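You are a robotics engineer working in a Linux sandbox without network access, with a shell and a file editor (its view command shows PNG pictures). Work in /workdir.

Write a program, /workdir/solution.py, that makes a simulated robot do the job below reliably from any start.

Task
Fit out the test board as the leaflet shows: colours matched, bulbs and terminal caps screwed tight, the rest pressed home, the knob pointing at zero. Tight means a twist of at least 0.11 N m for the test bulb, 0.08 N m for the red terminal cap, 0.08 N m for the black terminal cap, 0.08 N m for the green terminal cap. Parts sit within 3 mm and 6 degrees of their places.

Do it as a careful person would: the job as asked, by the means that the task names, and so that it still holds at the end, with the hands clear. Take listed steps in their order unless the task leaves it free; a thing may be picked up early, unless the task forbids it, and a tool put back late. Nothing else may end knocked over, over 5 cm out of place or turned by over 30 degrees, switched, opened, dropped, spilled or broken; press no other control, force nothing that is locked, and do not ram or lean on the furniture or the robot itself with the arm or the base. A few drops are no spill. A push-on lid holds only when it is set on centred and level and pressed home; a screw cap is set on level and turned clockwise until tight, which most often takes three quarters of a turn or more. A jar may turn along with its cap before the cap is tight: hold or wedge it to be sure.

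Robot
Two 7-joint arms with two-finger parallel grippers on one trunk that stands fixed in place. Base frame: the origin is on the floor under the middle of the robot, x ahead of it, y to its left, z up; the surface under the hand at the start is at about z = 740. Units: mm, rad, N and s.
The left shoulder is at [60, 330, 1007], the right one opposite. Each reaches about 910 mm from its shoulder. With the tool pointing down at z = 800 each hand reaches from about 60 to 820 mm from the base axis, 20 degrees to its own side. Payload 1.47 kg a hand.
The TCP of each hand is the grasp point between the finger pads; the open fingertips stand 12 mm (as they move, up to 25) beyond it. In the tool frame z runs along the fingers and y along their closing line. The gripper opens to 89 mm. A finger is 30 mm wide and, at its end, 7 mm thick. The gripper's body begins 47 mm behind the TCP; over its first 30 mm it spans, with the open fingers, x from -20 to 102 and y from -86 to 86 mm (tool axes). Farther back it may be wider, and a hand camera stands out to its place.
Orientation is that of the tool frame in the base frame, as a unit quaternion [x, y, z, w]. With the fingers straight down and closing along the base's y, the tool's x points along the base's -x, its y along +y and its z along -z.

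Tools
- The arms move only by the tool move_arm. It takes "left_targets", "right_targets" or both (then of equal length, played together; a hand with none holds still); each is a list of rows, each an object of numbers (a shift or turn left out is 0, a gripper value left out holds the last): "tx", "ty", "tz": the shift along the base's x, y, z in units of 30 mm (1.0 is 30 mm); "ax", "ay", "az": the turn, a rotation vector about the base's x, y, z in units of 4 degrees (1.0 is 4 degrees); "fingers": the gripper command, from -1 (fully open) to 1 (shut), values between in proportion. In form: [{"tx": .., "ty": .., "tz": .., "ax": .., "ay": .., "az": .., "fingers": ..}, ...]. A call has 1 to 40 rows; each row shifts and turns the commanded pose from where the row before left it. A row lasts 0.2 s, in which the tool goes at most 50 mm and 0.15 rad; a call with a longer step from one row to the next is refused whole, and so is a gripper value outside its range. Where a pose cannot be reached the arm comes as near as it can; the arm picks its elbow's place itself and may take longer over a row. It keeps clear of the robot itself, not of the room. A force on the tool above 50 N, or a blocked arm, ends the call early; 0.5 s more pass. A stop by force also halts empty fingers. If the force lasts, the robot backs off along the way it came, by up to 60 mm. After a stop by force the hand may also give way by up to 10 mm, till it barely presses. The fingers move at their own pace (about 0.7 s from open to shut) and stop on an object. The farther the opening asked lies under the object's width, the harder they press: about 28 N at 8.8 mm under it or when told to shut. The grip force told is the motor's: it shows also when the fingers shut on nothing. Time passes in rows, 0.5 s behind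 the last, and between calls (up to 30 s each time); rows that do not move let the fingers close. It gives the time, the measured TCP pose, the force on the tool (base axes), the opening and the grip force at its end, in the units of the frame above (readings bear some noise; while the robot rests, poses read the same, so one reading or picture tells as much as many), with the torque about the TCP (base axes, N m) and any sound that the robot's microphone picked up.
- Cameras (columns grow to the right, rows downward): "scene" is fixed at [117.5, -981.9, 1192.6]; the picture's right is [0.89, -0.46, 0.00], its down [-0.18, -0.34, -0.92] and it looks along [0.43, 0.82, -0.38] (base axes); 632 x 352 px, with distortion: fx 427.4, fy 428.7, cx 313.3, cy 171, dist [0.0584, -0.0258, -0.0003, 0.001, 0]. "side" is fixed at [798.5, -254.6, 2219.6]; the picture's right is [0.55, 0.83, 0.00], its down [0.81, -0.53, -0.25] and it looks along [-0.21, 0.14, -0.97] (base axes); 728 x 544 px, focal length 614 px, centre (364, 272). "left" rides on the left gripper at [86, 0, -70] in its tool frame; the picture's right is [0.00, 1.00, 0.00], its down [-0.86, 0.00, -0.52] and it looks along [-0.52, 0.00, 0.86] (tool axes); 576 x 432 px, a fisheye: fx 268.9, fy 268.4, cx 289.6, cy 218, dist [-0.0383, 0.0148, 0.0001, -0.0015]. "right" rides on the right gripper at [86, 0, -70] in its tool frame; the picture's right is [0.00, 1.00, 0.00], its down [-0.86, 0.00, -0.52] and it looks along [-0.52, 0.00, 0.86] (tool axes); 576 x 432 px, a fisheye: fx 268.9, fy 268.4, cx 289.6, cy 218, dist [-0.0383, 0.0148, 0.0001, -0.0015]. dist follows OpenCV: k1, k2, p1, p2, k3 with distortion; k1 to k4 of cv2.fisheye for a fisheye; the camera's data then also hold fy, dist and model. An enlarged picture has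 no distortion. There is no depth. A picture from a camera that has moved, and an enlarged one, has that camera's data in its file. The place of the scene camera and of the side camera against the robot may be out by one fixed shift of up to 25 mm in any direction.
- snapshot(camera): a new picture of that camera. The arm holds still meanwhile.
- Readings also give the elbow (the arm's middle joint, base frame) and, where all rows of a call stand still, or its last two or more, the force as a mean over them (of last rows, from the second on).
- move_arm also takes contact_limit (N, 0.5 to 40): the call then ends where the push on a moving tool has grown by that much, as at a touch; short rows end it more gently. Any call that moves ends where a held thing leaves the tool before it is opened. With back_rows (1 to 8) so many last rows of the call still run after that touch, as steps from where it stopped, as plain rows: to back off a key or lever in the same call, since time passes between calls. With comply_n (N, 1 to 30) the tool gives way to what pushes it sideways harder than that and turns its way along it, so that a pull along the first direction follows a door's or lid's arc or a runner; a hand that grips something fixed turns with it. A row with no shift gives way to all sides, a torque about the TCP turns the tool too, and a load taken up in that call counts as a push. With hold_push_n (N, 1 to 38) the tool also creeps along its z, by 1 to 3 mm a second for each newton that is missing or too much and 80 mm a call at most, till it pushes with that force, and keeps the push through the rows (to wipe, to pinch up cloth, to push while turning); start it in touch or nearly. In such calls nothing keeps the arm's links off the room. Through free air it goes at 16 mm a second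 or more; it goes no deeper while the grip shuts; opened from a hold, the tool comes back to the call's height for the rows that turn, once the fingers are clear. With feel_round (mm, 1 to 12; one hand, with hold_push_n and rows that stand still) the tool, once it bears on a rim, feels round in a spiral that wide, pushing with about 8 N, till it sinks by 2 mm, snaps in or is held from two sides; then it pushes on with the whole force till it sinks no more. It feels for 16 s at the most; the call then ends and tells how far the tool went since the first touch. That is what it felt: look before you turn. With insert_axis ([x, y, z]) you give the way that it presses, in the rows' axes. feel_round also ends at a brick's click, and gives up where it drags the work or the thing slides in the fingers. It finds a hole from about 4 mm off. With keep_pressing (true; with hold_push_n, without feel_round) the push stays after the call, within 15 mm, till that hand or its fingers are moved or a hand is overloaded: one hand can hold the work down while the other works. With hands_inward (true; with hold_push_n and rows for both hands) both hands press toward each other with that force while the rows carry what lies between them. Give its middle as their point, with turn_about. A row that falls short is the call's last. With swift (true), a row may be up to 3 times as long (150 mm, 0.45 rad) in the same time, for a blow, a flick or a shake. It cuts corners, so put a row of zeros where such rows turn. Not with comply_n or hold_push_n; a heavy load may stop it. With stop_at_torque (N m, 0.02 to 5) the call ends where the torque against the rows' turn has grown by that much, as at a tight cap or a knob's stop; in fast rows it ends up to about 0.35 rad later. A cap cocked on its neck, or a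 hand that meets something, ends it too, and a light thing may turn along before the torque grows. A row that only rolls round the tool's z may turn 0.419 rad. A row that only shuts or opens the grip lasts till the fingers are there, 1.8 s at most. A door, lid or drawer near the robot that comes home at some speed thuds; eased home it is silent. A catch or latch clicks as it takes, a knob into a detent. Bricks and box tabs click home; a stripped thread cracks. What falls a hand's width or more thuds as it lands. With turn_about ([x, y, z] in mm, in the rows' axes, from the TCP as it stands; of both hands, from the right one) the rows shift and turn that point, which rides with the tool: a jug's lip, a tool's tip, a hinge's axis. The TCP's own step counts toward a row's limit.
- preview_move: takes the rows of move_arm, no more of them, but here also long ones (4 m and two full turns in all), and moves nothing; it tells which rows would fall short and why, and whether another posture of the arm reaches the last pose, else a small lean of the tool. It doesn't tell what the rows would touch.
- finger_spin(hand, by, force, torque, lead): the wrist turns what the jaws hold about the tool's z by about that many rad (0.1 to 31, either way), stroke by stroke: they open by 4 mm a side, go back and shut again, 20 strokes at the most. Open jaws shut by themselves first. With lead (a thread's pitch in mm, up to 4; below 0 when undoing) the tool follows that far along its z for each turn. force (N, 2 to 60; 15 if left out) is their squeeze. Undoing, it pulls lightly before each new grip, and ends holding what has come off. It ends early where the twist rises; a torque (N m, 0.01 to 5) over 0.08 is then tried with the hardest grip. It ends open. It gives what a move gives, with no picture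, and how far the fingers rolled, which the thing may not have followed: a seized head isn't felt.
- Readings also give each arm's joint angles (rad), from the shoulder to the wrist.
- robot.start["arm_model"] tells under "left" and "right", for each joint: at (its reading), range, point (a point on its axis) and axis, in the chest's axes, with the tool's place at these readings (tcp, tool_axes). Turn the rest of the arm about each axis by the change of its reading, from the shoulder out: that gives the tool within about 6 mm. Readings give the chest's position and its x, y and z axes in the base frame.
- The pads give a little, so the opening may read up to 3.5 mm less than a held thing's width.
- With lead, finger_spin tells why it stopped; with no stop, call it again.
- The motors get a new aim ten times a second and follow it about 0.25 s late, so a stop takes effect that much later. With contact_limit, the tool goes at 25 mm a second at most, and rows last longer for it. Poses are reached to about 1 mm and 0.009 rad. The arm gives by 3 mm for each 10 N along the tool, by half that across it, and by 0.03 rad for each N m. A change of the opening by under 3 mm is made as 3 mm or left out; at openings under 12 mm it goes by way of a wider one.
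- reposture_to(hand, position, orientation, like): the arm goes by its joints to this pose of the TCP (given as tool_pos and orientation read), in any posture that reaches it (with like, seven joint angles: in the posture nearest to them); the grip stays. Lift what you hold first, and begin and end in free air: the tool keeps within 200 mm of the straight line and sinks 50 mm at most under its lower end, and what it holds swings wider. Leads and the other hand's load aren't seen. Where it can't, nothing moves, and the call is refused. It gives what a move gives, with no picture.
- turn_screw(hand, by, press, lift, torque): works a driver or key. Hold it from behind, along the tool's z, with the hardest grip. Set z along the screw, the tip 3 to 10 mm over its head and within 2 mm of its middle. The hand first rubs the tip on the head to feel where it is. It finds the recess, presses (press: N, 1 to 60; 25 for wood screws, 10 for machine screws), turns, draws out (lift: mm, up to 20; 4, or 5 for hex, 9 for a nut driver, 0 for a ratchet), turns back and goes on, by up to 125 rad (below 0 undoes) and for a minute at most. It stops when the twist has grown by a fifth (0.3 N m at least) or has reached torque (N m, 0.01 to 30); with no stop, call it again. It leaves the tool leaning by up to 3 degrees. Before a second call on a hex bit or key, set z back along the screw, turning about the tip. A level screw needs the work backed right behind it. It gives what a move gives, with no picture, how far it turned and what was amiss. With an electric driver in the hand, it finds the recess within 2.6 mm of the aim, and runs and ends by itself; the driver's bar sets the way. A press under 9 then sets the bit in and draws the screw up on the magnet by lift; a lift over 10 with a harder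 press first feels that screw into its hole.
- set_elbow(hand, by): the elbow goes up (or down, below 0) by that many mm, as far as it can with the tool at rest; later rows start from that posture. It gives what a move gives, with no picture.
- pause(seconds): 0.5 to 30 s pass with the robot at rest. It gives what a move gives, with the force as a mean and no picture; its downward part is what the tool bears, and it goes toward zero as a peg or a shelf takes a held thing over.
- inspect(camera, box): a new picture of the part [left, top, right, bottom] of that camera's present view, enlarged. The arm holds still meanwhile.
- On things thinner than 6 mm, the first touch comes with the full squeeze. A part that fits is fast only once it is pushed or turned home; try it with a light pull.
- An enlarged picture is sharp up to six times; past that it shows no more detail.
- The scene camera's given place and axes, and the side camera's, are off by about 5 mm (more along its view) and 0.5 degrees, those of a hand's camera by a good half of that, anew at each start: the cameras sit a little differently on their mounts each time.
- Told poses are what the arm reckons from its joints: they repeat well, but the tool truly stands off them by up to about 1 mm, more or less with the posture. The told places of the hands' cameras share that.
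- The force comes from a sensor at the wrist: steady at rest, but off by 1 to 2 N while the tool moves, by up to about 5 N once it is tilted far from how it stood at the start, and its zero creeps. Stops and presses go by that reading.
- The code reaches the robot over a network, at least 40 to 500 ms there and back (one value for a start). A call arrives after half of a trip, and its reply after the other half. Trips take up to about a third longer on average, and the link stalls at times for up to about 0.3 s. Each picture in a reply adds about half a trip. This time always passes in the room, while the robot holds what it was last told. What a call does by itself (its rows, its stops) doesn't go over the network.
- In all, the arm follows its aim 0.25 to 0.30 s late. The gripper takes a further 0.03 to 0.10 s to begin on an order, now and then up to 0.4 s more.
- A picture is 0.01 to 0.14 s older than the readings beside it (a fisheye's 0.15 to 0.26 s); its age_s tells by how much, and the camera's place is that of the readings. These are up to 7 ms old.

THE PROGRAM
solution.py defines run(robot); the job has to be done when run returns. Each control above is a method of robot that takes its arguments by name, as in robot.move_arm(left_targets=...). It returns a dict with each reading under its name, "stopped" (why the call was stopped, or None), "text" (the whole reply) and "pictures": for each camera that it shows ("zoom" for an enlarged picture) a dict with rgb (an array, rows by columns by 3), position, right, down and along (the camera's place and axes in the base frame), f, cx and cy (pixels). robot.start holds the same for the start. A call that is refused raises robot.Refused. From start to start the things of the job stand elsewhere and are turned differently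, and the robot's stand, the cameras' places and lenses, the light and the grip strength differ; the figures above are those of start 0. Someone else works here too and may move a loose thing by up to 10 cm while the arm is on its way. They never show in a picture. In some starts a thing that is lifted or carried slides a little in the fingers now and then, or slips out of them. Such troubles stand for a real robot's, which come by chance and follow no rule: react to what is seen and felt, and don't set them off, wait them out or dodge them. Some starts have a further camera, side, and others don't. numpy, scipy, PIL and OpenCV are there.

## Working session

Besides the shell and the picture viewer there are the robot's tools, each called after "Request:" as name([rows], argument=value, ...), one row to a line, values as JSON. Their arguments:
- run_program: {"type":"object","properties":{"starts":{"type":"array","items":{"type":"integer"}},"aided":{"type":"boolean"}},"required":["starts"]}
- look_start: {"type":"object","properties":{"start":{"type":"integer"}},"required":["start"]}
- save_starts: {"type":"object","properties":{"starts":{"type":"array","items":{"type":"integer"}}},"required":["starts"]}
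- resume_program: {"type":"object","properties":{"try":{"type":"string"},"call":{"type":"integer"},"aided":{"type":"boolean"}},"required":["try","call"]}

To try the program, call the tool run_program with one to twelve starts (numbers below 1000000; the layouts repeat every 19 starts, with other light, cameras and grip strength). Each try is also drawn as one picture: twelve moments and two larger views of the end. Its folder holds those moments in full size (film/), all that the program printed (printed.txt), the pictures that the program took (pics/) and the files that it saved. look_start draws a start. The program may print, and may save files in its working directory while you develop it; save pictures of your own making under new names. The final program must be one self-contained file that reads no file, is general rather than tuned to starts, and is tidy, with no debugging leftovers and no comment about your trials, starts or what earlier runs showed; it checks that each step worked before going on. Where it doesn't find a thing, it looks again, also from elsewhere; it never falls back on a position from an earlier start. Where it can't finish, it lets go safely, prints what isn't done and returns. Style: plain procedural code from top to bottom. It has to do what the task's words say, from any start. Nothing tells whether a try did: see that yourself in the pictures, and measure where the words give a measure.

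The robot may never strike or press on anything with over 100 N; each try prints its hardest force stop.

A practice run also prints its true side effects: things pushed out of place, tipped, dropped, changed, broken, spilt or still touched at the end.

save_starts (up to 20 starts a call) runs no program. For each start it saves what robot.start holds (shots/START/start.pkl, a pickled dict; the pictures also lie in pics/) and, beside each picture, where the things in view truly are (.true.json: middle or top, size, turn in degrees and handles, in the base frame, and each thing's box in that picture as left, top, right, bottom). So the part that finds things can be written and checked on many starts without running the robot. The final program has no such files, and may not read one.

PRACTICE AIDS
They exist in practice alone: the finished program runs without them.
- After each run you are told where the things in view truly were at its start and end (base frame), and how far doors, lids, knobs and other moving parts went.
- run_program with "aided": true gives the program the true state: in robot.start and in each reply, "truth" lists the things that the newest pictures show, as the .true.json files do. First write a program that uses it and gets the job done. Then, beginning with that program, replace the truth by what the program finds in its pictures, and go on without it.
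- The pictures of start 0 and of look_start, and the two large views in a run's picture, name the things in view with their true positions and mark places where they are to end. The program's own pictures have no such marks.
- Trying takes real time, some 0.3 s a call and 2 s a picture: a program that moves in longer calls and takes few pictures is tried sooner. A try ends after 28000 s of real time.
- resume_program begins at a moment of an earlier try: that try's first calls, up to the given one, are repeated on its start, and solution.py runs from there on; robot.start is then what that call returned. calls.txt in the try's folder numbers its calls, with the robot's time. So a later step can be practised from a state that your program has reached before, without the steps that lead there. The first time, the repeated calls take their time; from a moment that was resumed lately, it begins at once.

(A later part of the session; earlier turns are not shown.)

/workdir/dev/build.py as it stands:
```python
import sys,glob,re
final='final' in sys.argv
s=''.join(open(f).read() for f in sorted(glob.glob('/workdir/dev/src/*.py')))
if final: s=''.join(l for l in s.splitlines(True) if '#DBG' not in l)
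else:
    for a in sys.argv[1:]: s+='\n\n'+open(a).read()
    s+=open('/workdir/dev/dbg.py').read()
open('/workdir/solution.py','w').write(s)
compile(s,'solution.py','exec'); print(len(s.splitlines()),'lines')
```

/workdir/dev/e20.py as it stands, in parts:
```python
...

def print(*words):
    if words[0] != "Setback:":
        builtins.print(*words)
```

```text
start 8: the program crashed; ended at 0 s after 0 calls; force stops 0; side effects: none; picture: runs/054_start8/film.png
truly, at the start (base frame, mm): test bulb middle [841.0, 262.0, 759.0], turned -34.0 degrees; test bulb middle [734.0, 291.0, 758.0], turned 61.0 degrees; fuse carrier middle [386.0, -306.0, 752.0], turned -2.0 degrees; fuse carrier middle [443.0, -244.0, 752.0], turned -168.0 degrees; black capacitor middle [795.0, 412.0, 752.0], turned 11.0 degrees; shorting link middle [390.0, 282.0, 746.0], turned 10.0 degrees; yellow capacitor middle [473.0, 531.0, 753.0], turned 178.0 degrees; shorting link middle [433.0, 39.0, 746.0], turned -15.0 degrees; blue capacitor middle [578.0, 536.0, 755.0], turned -82.0 degrees; shorting link middle [422.0, 124.0, 746.0], turned 124.0 degrees; red capacitor middle [676.0, 527.0, 756.0], turned 21.0 degrees; shorting link middle [412.0, 205.0, 746.0], turned 176.0 degrees; regulator knob middle [517.0, -247.0, 749.0], turned -103.0 degrees; orange lens middle [374.0, -106.0, 748.0], turned -131.0 degrees; green lens middle [440.0, -330.0, 748.0], turned -178.0 degrees; red terminal cap middle [420.0, -67.0, 749.0], turned 101.0 degrees
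truly, at the end (base frame, mm): test bulb middle [841.0, 262.0, 759.0], turned -34.0 degrees; test bulb middle [734.0, 291.0, 758.0], turned 61.0 degrees; fuse carrier middle [386.0, -306.0, 752.0], turned -2.0 degrees; fuse carrier middle [443.0, -244.0, 752.0], turned -168.0 degrees; black capacitor middle [795.0, 412.0, 752.0], turned 11.0 degrees; shorting link middle [390.0, 282.0, 746.0], turned 10.0 degrees; yellow capacitor middle [473.0, 531.0, 753.0], turned 178.0 degrees; shorting link middle [433.0, 39.0, 746.0], turned -15.0 degrees; blue capacitor middle [578.0, 536.0, 755.0], turned -82.0 degrees; shorting link middle [422.0, 124.0, 746.0], turned 124.0 degrees; red capacitor middle [676.0, 527.0, 756.0], turned 21.0 degrees; shorting link middle [412.0, 205.0, 746.0], turned 176.0 degrees; regulator knob middle [517.0, -247.0, 749.0], turned -103.0 degrees; orange lens middle [374.0, -106.0, 748.0], turned -131.0 degrees; green lens middle [440.0, -330.0, 748.0], turned -178.0 degrees; red terminal cap middle [420.0, -67.0, 749.0], turned 101.0 degrees
Traceback (most recent call last):
  File "solution.py", line 2516, in run
    job(robot)
    ~~~^^^^^^^
  File "solution.py", line 2411, in run
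    take_stock(get_bearings())
               ~~~~~~~~~~~~^^
  File "solution.py", line 941, in get_bearings
    views = survey()
  File "solution.py", line 703, in survey
    rest(OTHER[hand])
    ~~~~^^^^^^^^^^^^^
  File "solution.py", line 637, in rest
    travel(hand, REST[hand])
    ~~~~~~^^^^^^^^^^^^^^^^^^
  File "solution.py", line 612, in travel
    if straight(hand, leg[0]) if leg[1] is None else swing(hand, *leg):
                                                     ~~~~~^^^^^^^^^^^^
  File "solution.py", line 493, in swing
    log("swing", hand, goal[:3, 3], "dq", q - joints(hand))  #DBG
    ~~~^^^^^^^^^^^^^^^^^^^^^^^^^^^^^^^^^^^^^^^^^^^^^^^^^^^^
  File "solution.py", line 2479, in log
    print(f"[{DBG.calls} {t:.0f}]", *[f"{w:.2f}" if isinstance(w, float) else w for w in words], file=DBG.file)
    ~~~~~^^^^^^^^^^^^^^^^^^^^^^^^^^^^^^^^^^^^^^^^^^^^^^^^^^^^^^^^^^^^^^^^^^^^^^^^^^^^^^^^^^^^^^^^^^^^^^^^^^^^^^
TypeError: print() got an unexpected keyword argument 'file'

During handling of the above exception, another exception occurred:

Traceback (most recent call last):
  File "solution.py", line 2518, in run
    log(traceback.format_exc())
    ~~~^^^^^^^^^^^^^^^^^^^^^^^^
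  File "solution.py", line 2479, in log
    print(f"[{DBG.calls} {t:.0f}]", *[f"{w:.2f}" if isinstance(w, float) else w for w in words], file=DBG.file)
    ~~~~~^^^^^^^^^^^^^^^^^^^^^^^^^^^^^^^^^^^^^^^^^^^^^^^^^^^^^^^^^^^^^^^^^^^^^^^^^^^^^^^^^^^^^^^^^^^^^^^^^^^^^^
TypeError: print() got an unexpected keyword argument 'file'

start 9: the program crashed; ended at 0 s after 0 calls; force stops 0; side effects: none; picture: runs/054_start9/film.png
truly, at the start (base frame, mm): test bulb middle [587.0, 373.0, 759.0], turned 166.0 degrees; test bulb middle [710.0, 185.0, 782.0], turned -90.0 degrees; fuse carrier middle [662.0, -323.0, 752.0], turned -21.0 degrees; fuse carrier middle [459.0, -185.0, 752.0], turned -6.0 degrees; black capacitor middle [570.0, 131.0, 752.0], turned 87.0 degrees; shorting link middle [820.0, 228.0, 746.0], turned -123.0 degrees; yellow capacitor middle [627.0, 128.0, 753.0], turned 116.0 degrees; shorting link middle [846.0, 157.0, 746.0], turned 150.0 degrees; blue capacitor middle [450.0, 113.0, 755.0], turned -2.0 degrees; shorting link middle [766.0, 116.0, 746.0], turned -109.0 degrees; red capacitor middle [412.0, 39.0, 756.0], turned 105.0 degrees; shorting link middle [836.0, 70.0, 746.0], turned 149.0 degrees; regulator knob middle [598.0, -436.0, 749.0], turned -74.0 degrees; orange lens middle [469.0, -289.0, 748.0], turned -107.0 degrees; green lens middle [442.0, -328.0, 748.0], turned -145.0 degrees; red terminal cap middle [516.0, -332.0, 749.0], turned -114.0 degrees
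truly, at the end (base frame, mm): test bulb middle [587.0, 373.0, 759.0], turned 166.0 degrees; test bulb middle [710.0, 185.0, 782.0], turned -90.0 degrees; fuse carrier middle [662.0, -323.0, 752.0], turned -21.0 degrees; fuse carrier middle [459.0, -185.0, 752.0], turned -6.0 degrees; black capacitor middle [570.0, 131.0, 752.0], turned 87.0 degrees; shorting link middle [820.0, 228.0, 746.0], turned -123.0 degrees; yellow capacitor middle [627.0, 128.0, 753.0], turned 116.0 degrees; shorting link middle [846.0, 157.0, 746.0], turned 150.0 degrees; blue capacitor middle [450.0, 113.0, 755.0], turned -2.0 degrees; shorting link middle [766.0, 116.0, 746.0], turned -109.0 degrees; red capacitor middle [412.0, 39.0, 756.0], turned 105.0 degrees; shorting link middle [836.0, 70.0, 746.0], turned 149.0 degrees; regulator knob middle [598.0, -436.0, 749.0], turned -74.0 degrees; orange lens middle [469.0, -289.0, 748.0], turned -107.0 degrees; green lens middle [442.0, -328.0, 748.0], turned -145.0 degrees; red terminal cap middle [516.0, -332.0, 749.0], turned -114.0 degrees
Traceback (most recent call last):
  File "solution.py", line 2516, in run
    job(robot)
    ~~~^^^^^^^
  File "solution.py", line 2411, in run
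    take_stock(get_bearings())
               ~~~~~~~~~~~~^^
  File "solution.py", line 941, in get_bearings
    views = survey()
  File "solution.py", line 703, in survey
    rest(OTHER[hand])
    ~~~~^^^^^^^^^^^^^
  File "solution.py", line 637, in rest
    travel(hand, REST[hand])
    ~~~~~~^^^^^^^^^^^^^^^^^^
  File "solution.py", line 612, in travel
    if straight(hand, leg[0]) if leg[1] is None else swing(hand, *leg):
                                                     ~~~~~^^^^^^^^^^^^
  File "solution.py", line 493, in swing
    log("swing", hand, goal[:3, 3], "dq", q - joints(hand))  #DBG
    ~~~^^^^^^^^^^^^^^^^^^^^^^^^^^^^^^^^^^^^^^^^^^^^^^^^^^^^
  File "solution.py", line 2479, in log
    print(f"[{DBG.calls} {t:.0f}]", *[f"{w:.2f}" if isinstance(w, float) else w for w in words], file=DBG.file)
    ~~~~~^^^^^^^^^^^^^^^^^^^^^^^^^^^^^^^^^^^^^^^^^^^^^^^^^^^^^^^^^^^^^^^^^^^^^^^^^^^^^^^^^^^^^^^^^^^^^^^^^^^^^^
TypeError: print() got an unexpected keyword argument 'file'

During handling of the above exception, another exception occurred:

Traceback (most recent call last):
  File "solution.py", line 2518, in run
    log(traceback.format_exc())
    ~~~^^^^^^^^^^^^^^^^^^^^^^^^
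  File "solution.py", line 2479, in log
    print(f"[{DBG.calls} {t:.0f}]", *[f"{w:.2f}" if isinstance(w, float) else w for w in words], file=DBG.file)
    ~~~~~^^^^^^^^^^^^^^^^^^^^^^^^^^^^^^^^^^^^^^^^^^^^^^^^^^^^^^^^^^^^^^^^^^^^^^^^^^^^^^^^^^^^^^^^^^^^^^^^^^^^^^
TypeError: print() got an unexpected keyword argument 'file'

start 11: the program crashed; ended at 0 s after 0 calls; force stops 0; side effects: none; picture: runs/054_start11/film.png
truly, at the start (base frame, mm): test bulb middle [684.0, 473.0, 759.0], turned -114.0 degrees; test bulb middle [633.0, 231.0, 758.0], turned -149.0 degrees; fuse carrier middle [760.0, -61.0, 752.0], turned 63.0 degrees; fuse carrier middle [471.0, -407.0, 752.0], turned 51.0 degrees; black capacitor middle [756.0, 337.0, 752.0], turned -100.0 degrees; shorting link middle [426.0, 205.0, 746.0], turned 15.0 degrees; yellow capacitor middle [503.0, 452.0, 753.0], turned -53.0 degrees; shorting link middle [367.0, 408.0, 746.0], turned -130.0 degrees; blue capacitor middle [418.0, 509.0, 755.0], turned 32.0 degrees; shorting link middle [762.0, 139.0, 746.0], turned 5.0 degrees; red capacitor middle [568.0, 480.0, 756.0], turned -89.0 degrees; shorting link middle [415.0, 418.0, 746.0], turned 43.0 degrees; regulator knob middle [574.0, -328.0, 749.0], turned -78.0 degrees; orange lens middle [672.0, -454.0, 748.0], turned -162.0 degrees; green lens middle [765.0, -129.0, 748.0], turned 153.0 degrees; red terminal cap middle [491.0, -271.0, 749.0], turned -47.0 degrees
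truly, at the end (base frame, mm): test bulb middle [684.0, 473.0, 759.0], turned -114.0 degrees; test bulb middle [633.0, 231.0, 758.0], turned -149.0 degrees; fuse carrier middle [760.0, -61.0, 752.0], turned 63.0 degrees; fuse carrier middle [471.0, -407.0, 752.0], turned 51.0 degrees; black capacitor middle [756.0, 337.0, 752.0], turned -100.0 degrees; shorting link middle [426.0, 205.0, 746.0], turned 15.0 degrees; yellow capacitor middle [503.0, 452.0, 753.0], turned -53.0 degrees; shorting link middle [367.0, 408.0, 746.0], turned -130.0 degrees; blue capacitor middle [418.0, 509.0, 755.0], turned 32.0 degrees; shorting link middle [762.0, 139.0, 746.0], turned 5.0 degrees; red capacitor middle [568.0, 480.0, 756.0], turned -89.0 degrees; shorting link middle [415.0, 418.0, 746.0], turned 43.0 degrees; regulator knob middle [574.0, -328.0, 749.0], turned -78.0 degrees; orange lens middle [672.0, -454.0, 748.0], turned -162.0 degrees; green lens middle [765.0, -129.0, 748.0], turned 153.0 degrees; red terminal cap middle [491.0, -271.0, 749.0], turned -47.0 degrees
Traceback (most recent call last):
  File "solution.py", line 2516, in run
    job(robot)
    ~~~^^^^^^^
  File "solution.py", line 2411, in run
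    take_stock(get_bearings())
               ~~~~~~~~~~~~^^
  File "solution.py", line 941, in get_bearings
    views = survey()
  File "solution.py", line 703, in survey
    rest(OTHER[hand])
    ~~~~^^^^^^^^^^^^^
  File "solution.py", line 637, in rest
    travel(hand, REST[hand])
    ~~~~~~^^^^^^^^^^^^^^^^^^
  File "solution.py", line 612, in travel
    if straight(hand, leg[0]) if leg[1] is None else swing(hand, *leg):
                                                     ~~~~~^^^^^^^^^^^^
  File "solution.py", line 493, in swing
    log("swing", hand, goal[:3, 3], "dq", q - joints(hand))  #DBG
    ~~~^^^^^^^^^^^^^^^^^^^^^^^^^^^^^^^^^^^^^^^^^^^^^^^^^^^^
  File "solution.py", line 2479, in log
    print(f"[{DBG.calls} {t:.0f}]", *[f"{w:.2f}" if isinstance(w, float) else w for w in words], file=DBG.file)
    ~~~~~^^^^^^^^^^^^^^^^^^^^^^^^^^^^^^^^^^^^^^^^^^^^^^^^^^^^^^^^^^^^^^^^^^^^^^^^^^^^^^^^^^^^^^^^^^^^^^^^^^^^^^
TypeError: print() got an unexpected keyword argument 'file'

During handling of the above exception, another exception occurred:

Traceback (most recent call last):
  File "solution.py", line 2518, in run
    log(traceback.format_exc())
    ~~~^^^^^^^^^^^^^^^^^^^^^^^^
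  File "solution.py", line 2479, in log
    print(f"[{DBG.calls} {t:.0f}]", *[f"{w:.2f}" if isinstance(w, float) else w for w in words], file=DBG.file)
    ~~~~~^^^^^^^^^^^^^^^^^^^^^^^^^^^^^^^^^^^^^^^^^^^^^^^^^^^^^^^^^^^^^^^^^^^^^^^^^^^^^^^^^^^^^^^^^^^^^^^^^^^^^^
TypeError: print() got an unexpected keyword argument 'file'

start 12: the program crashed; ended at 0 s after 0 calls; force stops 0; side effects: none; picture: runs/054_start12/film.png
truly, at the start (base frame, mm): test bulb middle [518.0, 280.0, 759.0], turned 161.0 degrees; test bulb middle [720.0, 225.0, 758.0], turned -85.0 degrees; fuse carrier middle [491.0, -435.0, 752.0], turned 1.0 degrees; fuse carrier middle [619.0, -417.0, 752.0], turned -160.0 degrees; black capacitor middle [373.0, 420.0, 752.0], turned -5.0 degrees; shorting link middle [871.0, 305.0, 746.0], turned 128.0 degrees; yellow capacitor middle [392.0, 36.0, 753.0], turned -67.0 degrees; shorting link middle [610.0, 254.0, 746.0], turned -168.0 degrees; blue capacitor middle [594.0, 555.0, 755.0], turned -41.0 degrees; shorting link middle [787.0, 398.0, 746.0], turned -72.0 degrees; red capacitor middle [416.0, 232.0, 756.0], turned 156.0 degrees; shorting link middle [808.0, 283.0, 746.0], turned 148.0 degrees; regulator knob middle [482.0, -336.0, 749.0], turned -43.0 degrees; orange lens middle [538.0, -225.0, 748.0], turned 0.0 degrees; green lens middle [600.0, -186.0, 748.0], turned -174.0 degrees; red terminal cap middle [411.0, -48.0, 749.0], turned -29.0 degrees
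truly, at the end (base frame, mm): test bulb middle [518.0, 280.0, 759.0], turned 161.0 degrees; test bulb middle [720.0, 225.0, 758.0], turned -85.0 degrees; fuse carrier middle [491.0, -435.0, 752.0], turned 1.0 degrees; fuse carrier middle [619.0, -417.0, 752.0], turned -160.0 degrees; black capacitor middle [373.0, 420.0, 752.0], turned -5.0 degrees; shorting link middle [871.0, 305.0, 746.0], turned 128.0 degrees; yellow capacitor middle [392.0, 36.0, 753.0], turned -67.0 degrees; shorting link middle [610.0, 254.0, 746.0], turned -168.0 degrees; blue capacitor middle [594.0, 555.0, 755.0], turned -41.0 degrees; shorting link middle [787.0, 398.0, 746.0], turned -72.0 degrees; red capacitor middle [416.0, 232.0, 756.0], turned 156.0 degrees; shorting link middle [808.0, 283.0, 746.0], turned 148.0 degrees; regulator knob middle [482.0, -336.0, 749.0], turned -43.0 degrees; orange lens middle [538.0, -225.0, 748.0], turned 0.0 degrees; green lens middle [600.0, -186.0, 748.0], turned -174.0 degrees; red terminal cap middle [411.0, -48.0, 749.0], turned -29.0 degrees
Traceback (most recent call last):
  File "solution.py", line 2516, in run
    job(robot)
    ~~~^^^^^^^
  File "solution.py", line 2411, in run
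    take_stock(get_bearings())
               ~~~~~~~~~~~~^^
  File "solution.py", line 941, in get_bearings
    views = survey()
  File "solution.py", line 703, in survey
    rest(OTHER[hand])
    ~~~~^^^^^^^^^^^^^
  File "solution.py", line 637, in rest
    travel(hand, REST[hand])
    ~~~~~~^^^^^^^^^^^^^^^^^^
  File "solution.py", line 612, in travel
    if straight(hand, leg[0]) if leg[1] is None else swing(hand, *leg):
                                                     ~~~~~^^^^^^^^^^^^
  File "solution.py", line 493, in swing
    log("swing", hand, goal[:3, 3], "dq", q - joints(hand))  #DBG
    ~~~^^^^^^^^^^^^^^^^^^^^^^^^^^^^^^^^^^^^^^^^^^^^^^^^^^^^
  File "solution.py", line 2479, in log
    print(f"[{DBG.calls} {t:.0f}]", *[f"{w:.2f}" if isinstance(w, float) else w for w in words], file=DBG.file)
    ~~~~~^^^^^^^^^^^^^^^^^^^^^^^^^^^^^^^^^^^^^^^^^^^^^^^^^^^^^^^^^^^^^^^^^^^^^^^^^^^^^^^^^^^^^^^^^^^^^^^^^^^^^^
TypeError: print() got an unexpected keyword argument 'file'

During handling of the above exception, another exception occurred:

Traceback (most recent call last):
  File "solution.py", line 2518, in run
    log(traceback.format_exc())
    ~~~^^^^^^^^^^^^^^^^^^^^^^^^
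  File "solution.py", line 2479, in log
    print(f"[{DBG.calls} {t:.0f}]", *[f"{w:.2f}" if isinstance(w, float) else w for w in words], file=DBG.file)
    ~~~~~^^^^^^^^^^^^^^^^^^^^^^^^^^^^^^^^^^^^^^^^^^^^^^^^^^^^^^^^^^^^^^^^^^^^^^^^^^^^^^^^^^^^^^^^^^^^^^^^^^^^^^
TypeError: print() got an unexpected keyword argument 'file'

start 13: the program crashed; ended at 0 s after 0 calls; force stops 0; side effects: none; picture: runs/054_start13/film.png
truly, at the start (base frame, mm): test bulb middle [660.0, 275.0, 782.0], turned -90.0 degrees; test bulb middle [802.0, 245.0, 759.0], turned 83.0 degrees; fuse carrier middle [405.0, -596.0, 752.0], turned 59.0 degrees; fuse carrier middle [425.0, -203.0, 752.0], turned -14.0 degrees; black capacitor middle [361.0, 222.0, 752.0], turned 80.0 degrees; shorting link middle [507.0, 127.0, 746.0], turned 36.0 degrees; yellow capacitor middle [494.0, 417.0, 753.0], turned 152.0 degrees; shorting link middle [435.0, 129.0, 746.0], turned 167.0 degrees; blue capacitor middle [435.0, 8.0, 755.0], turned 92.0 degrees; shorting link middle [400.0, 76.0, 746.0], turned 90.0 degrees; red capacitor middle [574.0, 406.0, 756.0], turned -83.0 degrees; shorting link middle [401.0, -72.0, 746.0], turned -40.0 degrees; regulator knob middle [490.0, -411.0, 749.0], turned 82.0 degrees; orange lens middle [615.0, -529.0, 748.0], turned -165.0 degrees; green lens middle [444.0, -432.0, 748.0], turned -100.0 degrees; red terminal cap middle [518.0, -322.0, 749.0], turned 144.0 degrees
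truly, at the end (base frame, mm): test bulb middle [660.0, 275.0, 782.0], turned -90.0 degrees; test bulb middle [802.0, 245.0, 759.0], turned 83.0 degrees; fuse carrier middle [405.0, -596.0, 752.0], turned 59.0 degrees; fuse carrier middle [425.0, -203.0, 752.0], turned -14.0 degrees; black capacitor middle [361.0, 222.0, 752.0], turned 80.0 degrees; shorting link middle [507.0, 127.0, 746.0], turned 36.0 degrees; yellow capacitor middle [494.0, 417.0, 753.0], turned 152.0 degrees; shorting link middle [435.0, 129.0, 746.0], turned 167.0 degrees; blue capacitor middle [435.0, 8.0, 755.0], turned 92.0 degrees; shorting link middle [400.0, 76.0, 746.0], turned 90.0 degrees; red capacitor middle [574.0, 406.0, 756.0], turned -83.0 degrees; shorting link middle [401.0, -72.0, 746.0], turned -40.0 degrees; regulator knob middle [490.0, -411.0, 749.0], turned 82.0 degrees; orange lens middle [615.0, -529.0, 748.0], turned -165.0 degrees; green lens middle [444.0, -432.0, 748.0], turned -100.0 degrees; red terminal cap middle [518.0, -322.0, 749.0], turned 144.0 degrees
Traceback (most recent call last):
  File "solution.py", line 2516, in run
    job(robot)
    ~~~^^^^^^^
  File "solution.py", line 2411, in run
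    take_stock(get_bearings())
               ~~~~~~~~~~~~^^
  File "solution.py", line 941, in get_bearings
    views = survey()
  File "solution.py", line 703, in survey
    rest(OTHER[hand])
    ~~~~^^^^^^^^^^^^^
  File "solution.py", line 637, in rest
    travel(hand, REST[hand])
    ~~~~~~^^^^^^^^^^^^^^^^^^
  File "solution.py", line 612, in travel
    if straight(hand, leg[0]) if leg[1] is None else swing(hand, *leg):
                                                     ~~~~~^^^^^^^^^^^^
  File "solution.py", line 493, in swing
    log("swing", hand, goal[:3, 3], "dq", q - joints(hand))  #DBG
    ~~~^^^^^^^^^^^^^^^^^^^^^^^^^^^^^^^^^^^^^^^^^^^^^^^^^^^^
  File "solution.py", line 2479, in log
    print(f"[{DBG.calls} {t:.0f}]", *[f"{w:.2f}" if isinstance(w, float) else w for w in words], file=DBG.file)
    ~~~~~^^^^^^^^^^^^^^^^^^^^^^^^^^^^^^^^^^^^^^^^^^^^^^^^^^^^^^^^^^^^^^^^^^^^^^^^^^^^^^^^^^^^^^^^^^^^^^^^^^^^^^
TypeError: print() got an unexpected keyword argument 'file'

During handling of the above exception, another exception occurred:

Traceback (most recent call last):
  File "solution.py", line 2518, in run
    log(traceback.format_exc())
    ~~~^^^^^^^^^^^^^^^^^^^^^^^^
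  File "solution.py", line 2479, in log
    print(f"[{DBG.calls} {t:.0f}]", *[f"{w:.2f}" if isinstance(w, float) else w for w in words], file=DBG.file)
    ~~~~~^^^^^^^^^^^^^^^^^^^^^^^^^^^^^^^^^^^^^^^^^^^^^^^^^^^^^^^^^^^^^^^^^^^^^^^^^^^^^^^^^^^^^^^^^^^^^^^^^^^^^^
TypeError: print() got an unexpected keyword argument 'file'

start 18: the program crashed; ended at 0 s after 0 calls; force stops 0; side effects: none; picture: runs/054_start18/film.png
truly, at the start (base frame, mm): test bulb middle [710.0, 425.0, 782.0], turned -90.0 degrees; test bulb middle [710.0, 335.0, 782.0], turned -90.0 degrees; fuse carrier middle [772.0, -431.0, 752.0], turned -105.0 degrees; fuse carrier middle [519.0, -214.0, 752.0], turned -79.0 degrees; black capacitor middle [812.0, 229.0, 752.0], turned -24.0 degrees; shorting link middle [451.0, 298.0, 746.0], turned -47.0 degrees; yellow capacitor middle [477.0, 78.0, 753.0], turned 162.0 degrees; shorting link middle [809.0, 388.0, 746.0], turned -24.0 degrees; blue capacitor middle [458.0, 167.0, 755.0], turned 97.0 degrees; shorting link middle [876.0, 300.0, 746.0], turned -101.0 degrees; red capacitor middle [646.0, 270.0, 756.0], turned 78.0 degrees; shorting link middle [543.0, 257.0, 746.0], turned -155.0 degrees; regulator knob middle [604.0, -284.0, 749.0], turned -98.0 degrees; orange lens middle [817.0, -279.0, 748.0], turned -88.0 degrees; green lens middle [592.0, -184.0, 748.0], turned 124.0 degrees; red terminal cap middle [455.0, -105.0, 749.0], turned 139.0 degrees
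truly, at the end (base frame, mm): test bulb middle [710.0, 425.0, 782.0], turned -90.0 degrees; test bulb middle [710.0, 335.0, 782.0], turned -90.0 degrees; fuse carrier middle [772.0, -431.0, 752.0], turned -105.0 degrees; fuse carrier middle [519.0, -214.0, 752.0], turned -79.0 degrees; black capacitor middle [812.0, 229.0, 752.0], turned -24.0 degrees; shorting link middle [451.0, 298.0, 746.0], turned -47.0 degrees; yellow capacitor middle [477.0, 78.0, 753.0], turned 162.0 degrees; shorting link middle [809.0, 388.0, 746.0], turned -24.0 degrees; blue capacitor middle [458.0, 167.0, 755.0], turned 97.0 degrees; shorting link middle [876.0, 300.0, 746.0], turned -101.0 degrees; red capacitor middle [646.0, 270.0, 756.0], turned 78.0 degrees; shorting link middle [543.0, 257.0, 746.0], turned -155.0 degrees; regulator knob middle [604.0, -284.0, 749.0], turned -98.0 degrees; orange lens middle [817.0, -279.0, 748.0], turned -88.0 degrees; green lens middle [592.0, -184.0, 748.0], turned 124.0 degrees; red terminal cap middle [455.0, -105.0, 749.0], turned 139.0 degrees
Traceback (most recent call last):
  File "solution.py", line 2516, in run
    job(robot)
    ~~~^^^^^^^
  File "solution.py", line 2411, in run
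    take_stock(get_bearings())
               ~~~~~~~~~~~~^^
  File "solution.py", line 941, in get_bearings
    views = survey()
  File "solution.py", line 703, in survey
    rest(OTHER[hand])
    ~~~~^^^^^^^^^^^^^
  File "solution.py", line 637, in rest
    travel(hand, REST[hand])
    ~~~~~~^^^^^^^^^^^^^^^^^^
  File "solution.py", line 612, in travel
    if straight(hand, leg[0]) if leg[1] is None else swing(hand, *leg):
                                                     ~~~~~^^^^^^^^^^^^
  File "solution.py", line 493, in swing
    log("swing", hand, goal[:3, 3], "dq", q - joints(hand))  #DBG
    ~~~^^^^^^^^^^^^^^^^^^^^^^^^^^^^^^^^^^^^^^^^^^^^^^^^^^^^
  File "solution.py", line 2479, in log
    print(f"[{DBG.calls} {t:.0f}]", *[f"{w:.2f}" if isinstance(w, float) else w for w in words], file=DBG.file)
    ~~~~~^^^^^^^^^^^^^^^^^^^^^^^^^^^^^^^^^^^^^^^^^^^^^^^^^^^^^^^^^^^^^^^^^^^^^^^^^^^^^^^^^^^^^^^^^^^^^^^^^^^^^^
TypeError: print() got an unexpected keyword argument 'file'

During handling of the above exception, another exception occurred:

Traceback (most recent call last):
  File "solution.py", line 2518, in run
    log(traceback.format_exc())
    ~~~^^^^^^^^^^^^^^^^^^^^^^^^
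  File "solution.py", line 2479, in log
    print(f"[{DBG.calls} {t:.0f}]", *[f"{w:.2f}" if isinstance(w, float) else w for w in words], file=DBG.file)
    ~~~~~^^^^^^^^^^^^^^^^^^^^^^^^^^^^^^^^^^^^^^^^^^^^^^^^^^^^^^^^^^^^^^^^^^^^^^^^^^^^^^^^^^^^^^^^^^^^^^^^^^^^^^
TypeError: print() got an unexpected keyword argument 'file'
```

```bash
cd /workdir; python3 - <<'E'
s=open('dev/e20.py').read().replace('def print(*words):','def print(*words, **k):').replace('builtins.print(*words)','builtins.print(*words, **k)')
open('dev/e20.py','w').write(s)
E
python3 dev/build.py dev/e20.py; OMP_NUM_THREADS=1 timeout 400 python3 dev/dry.py 0 2>&1 | tail -4 | cut -c1-200; grep -E "DROP|RESULT" /tmp/dry0.txt | head -8
```

```text
2521 lines
0 calls 640 time 1730 cpu 26 ['fuse', 'bulb', 'black capacitor', 'yellow capacitor', 'blue capacitor', 'red capacitor', 'link', 'link']
[0 0] RESULT () True
[7 18] DROP 2 fuse | 228 1 [524.87 -54.45]
[60 114] RESULT fuse True
[162 260] RESULT fuse False
[168 275] DROP 0 bulb | 134 1 [430.   0.]
[221 372] RESULT bulb True
[322 516] RESULT bulb False
[329 534] DROP 1 black capacitor | 294 0 [590. 300.]
```

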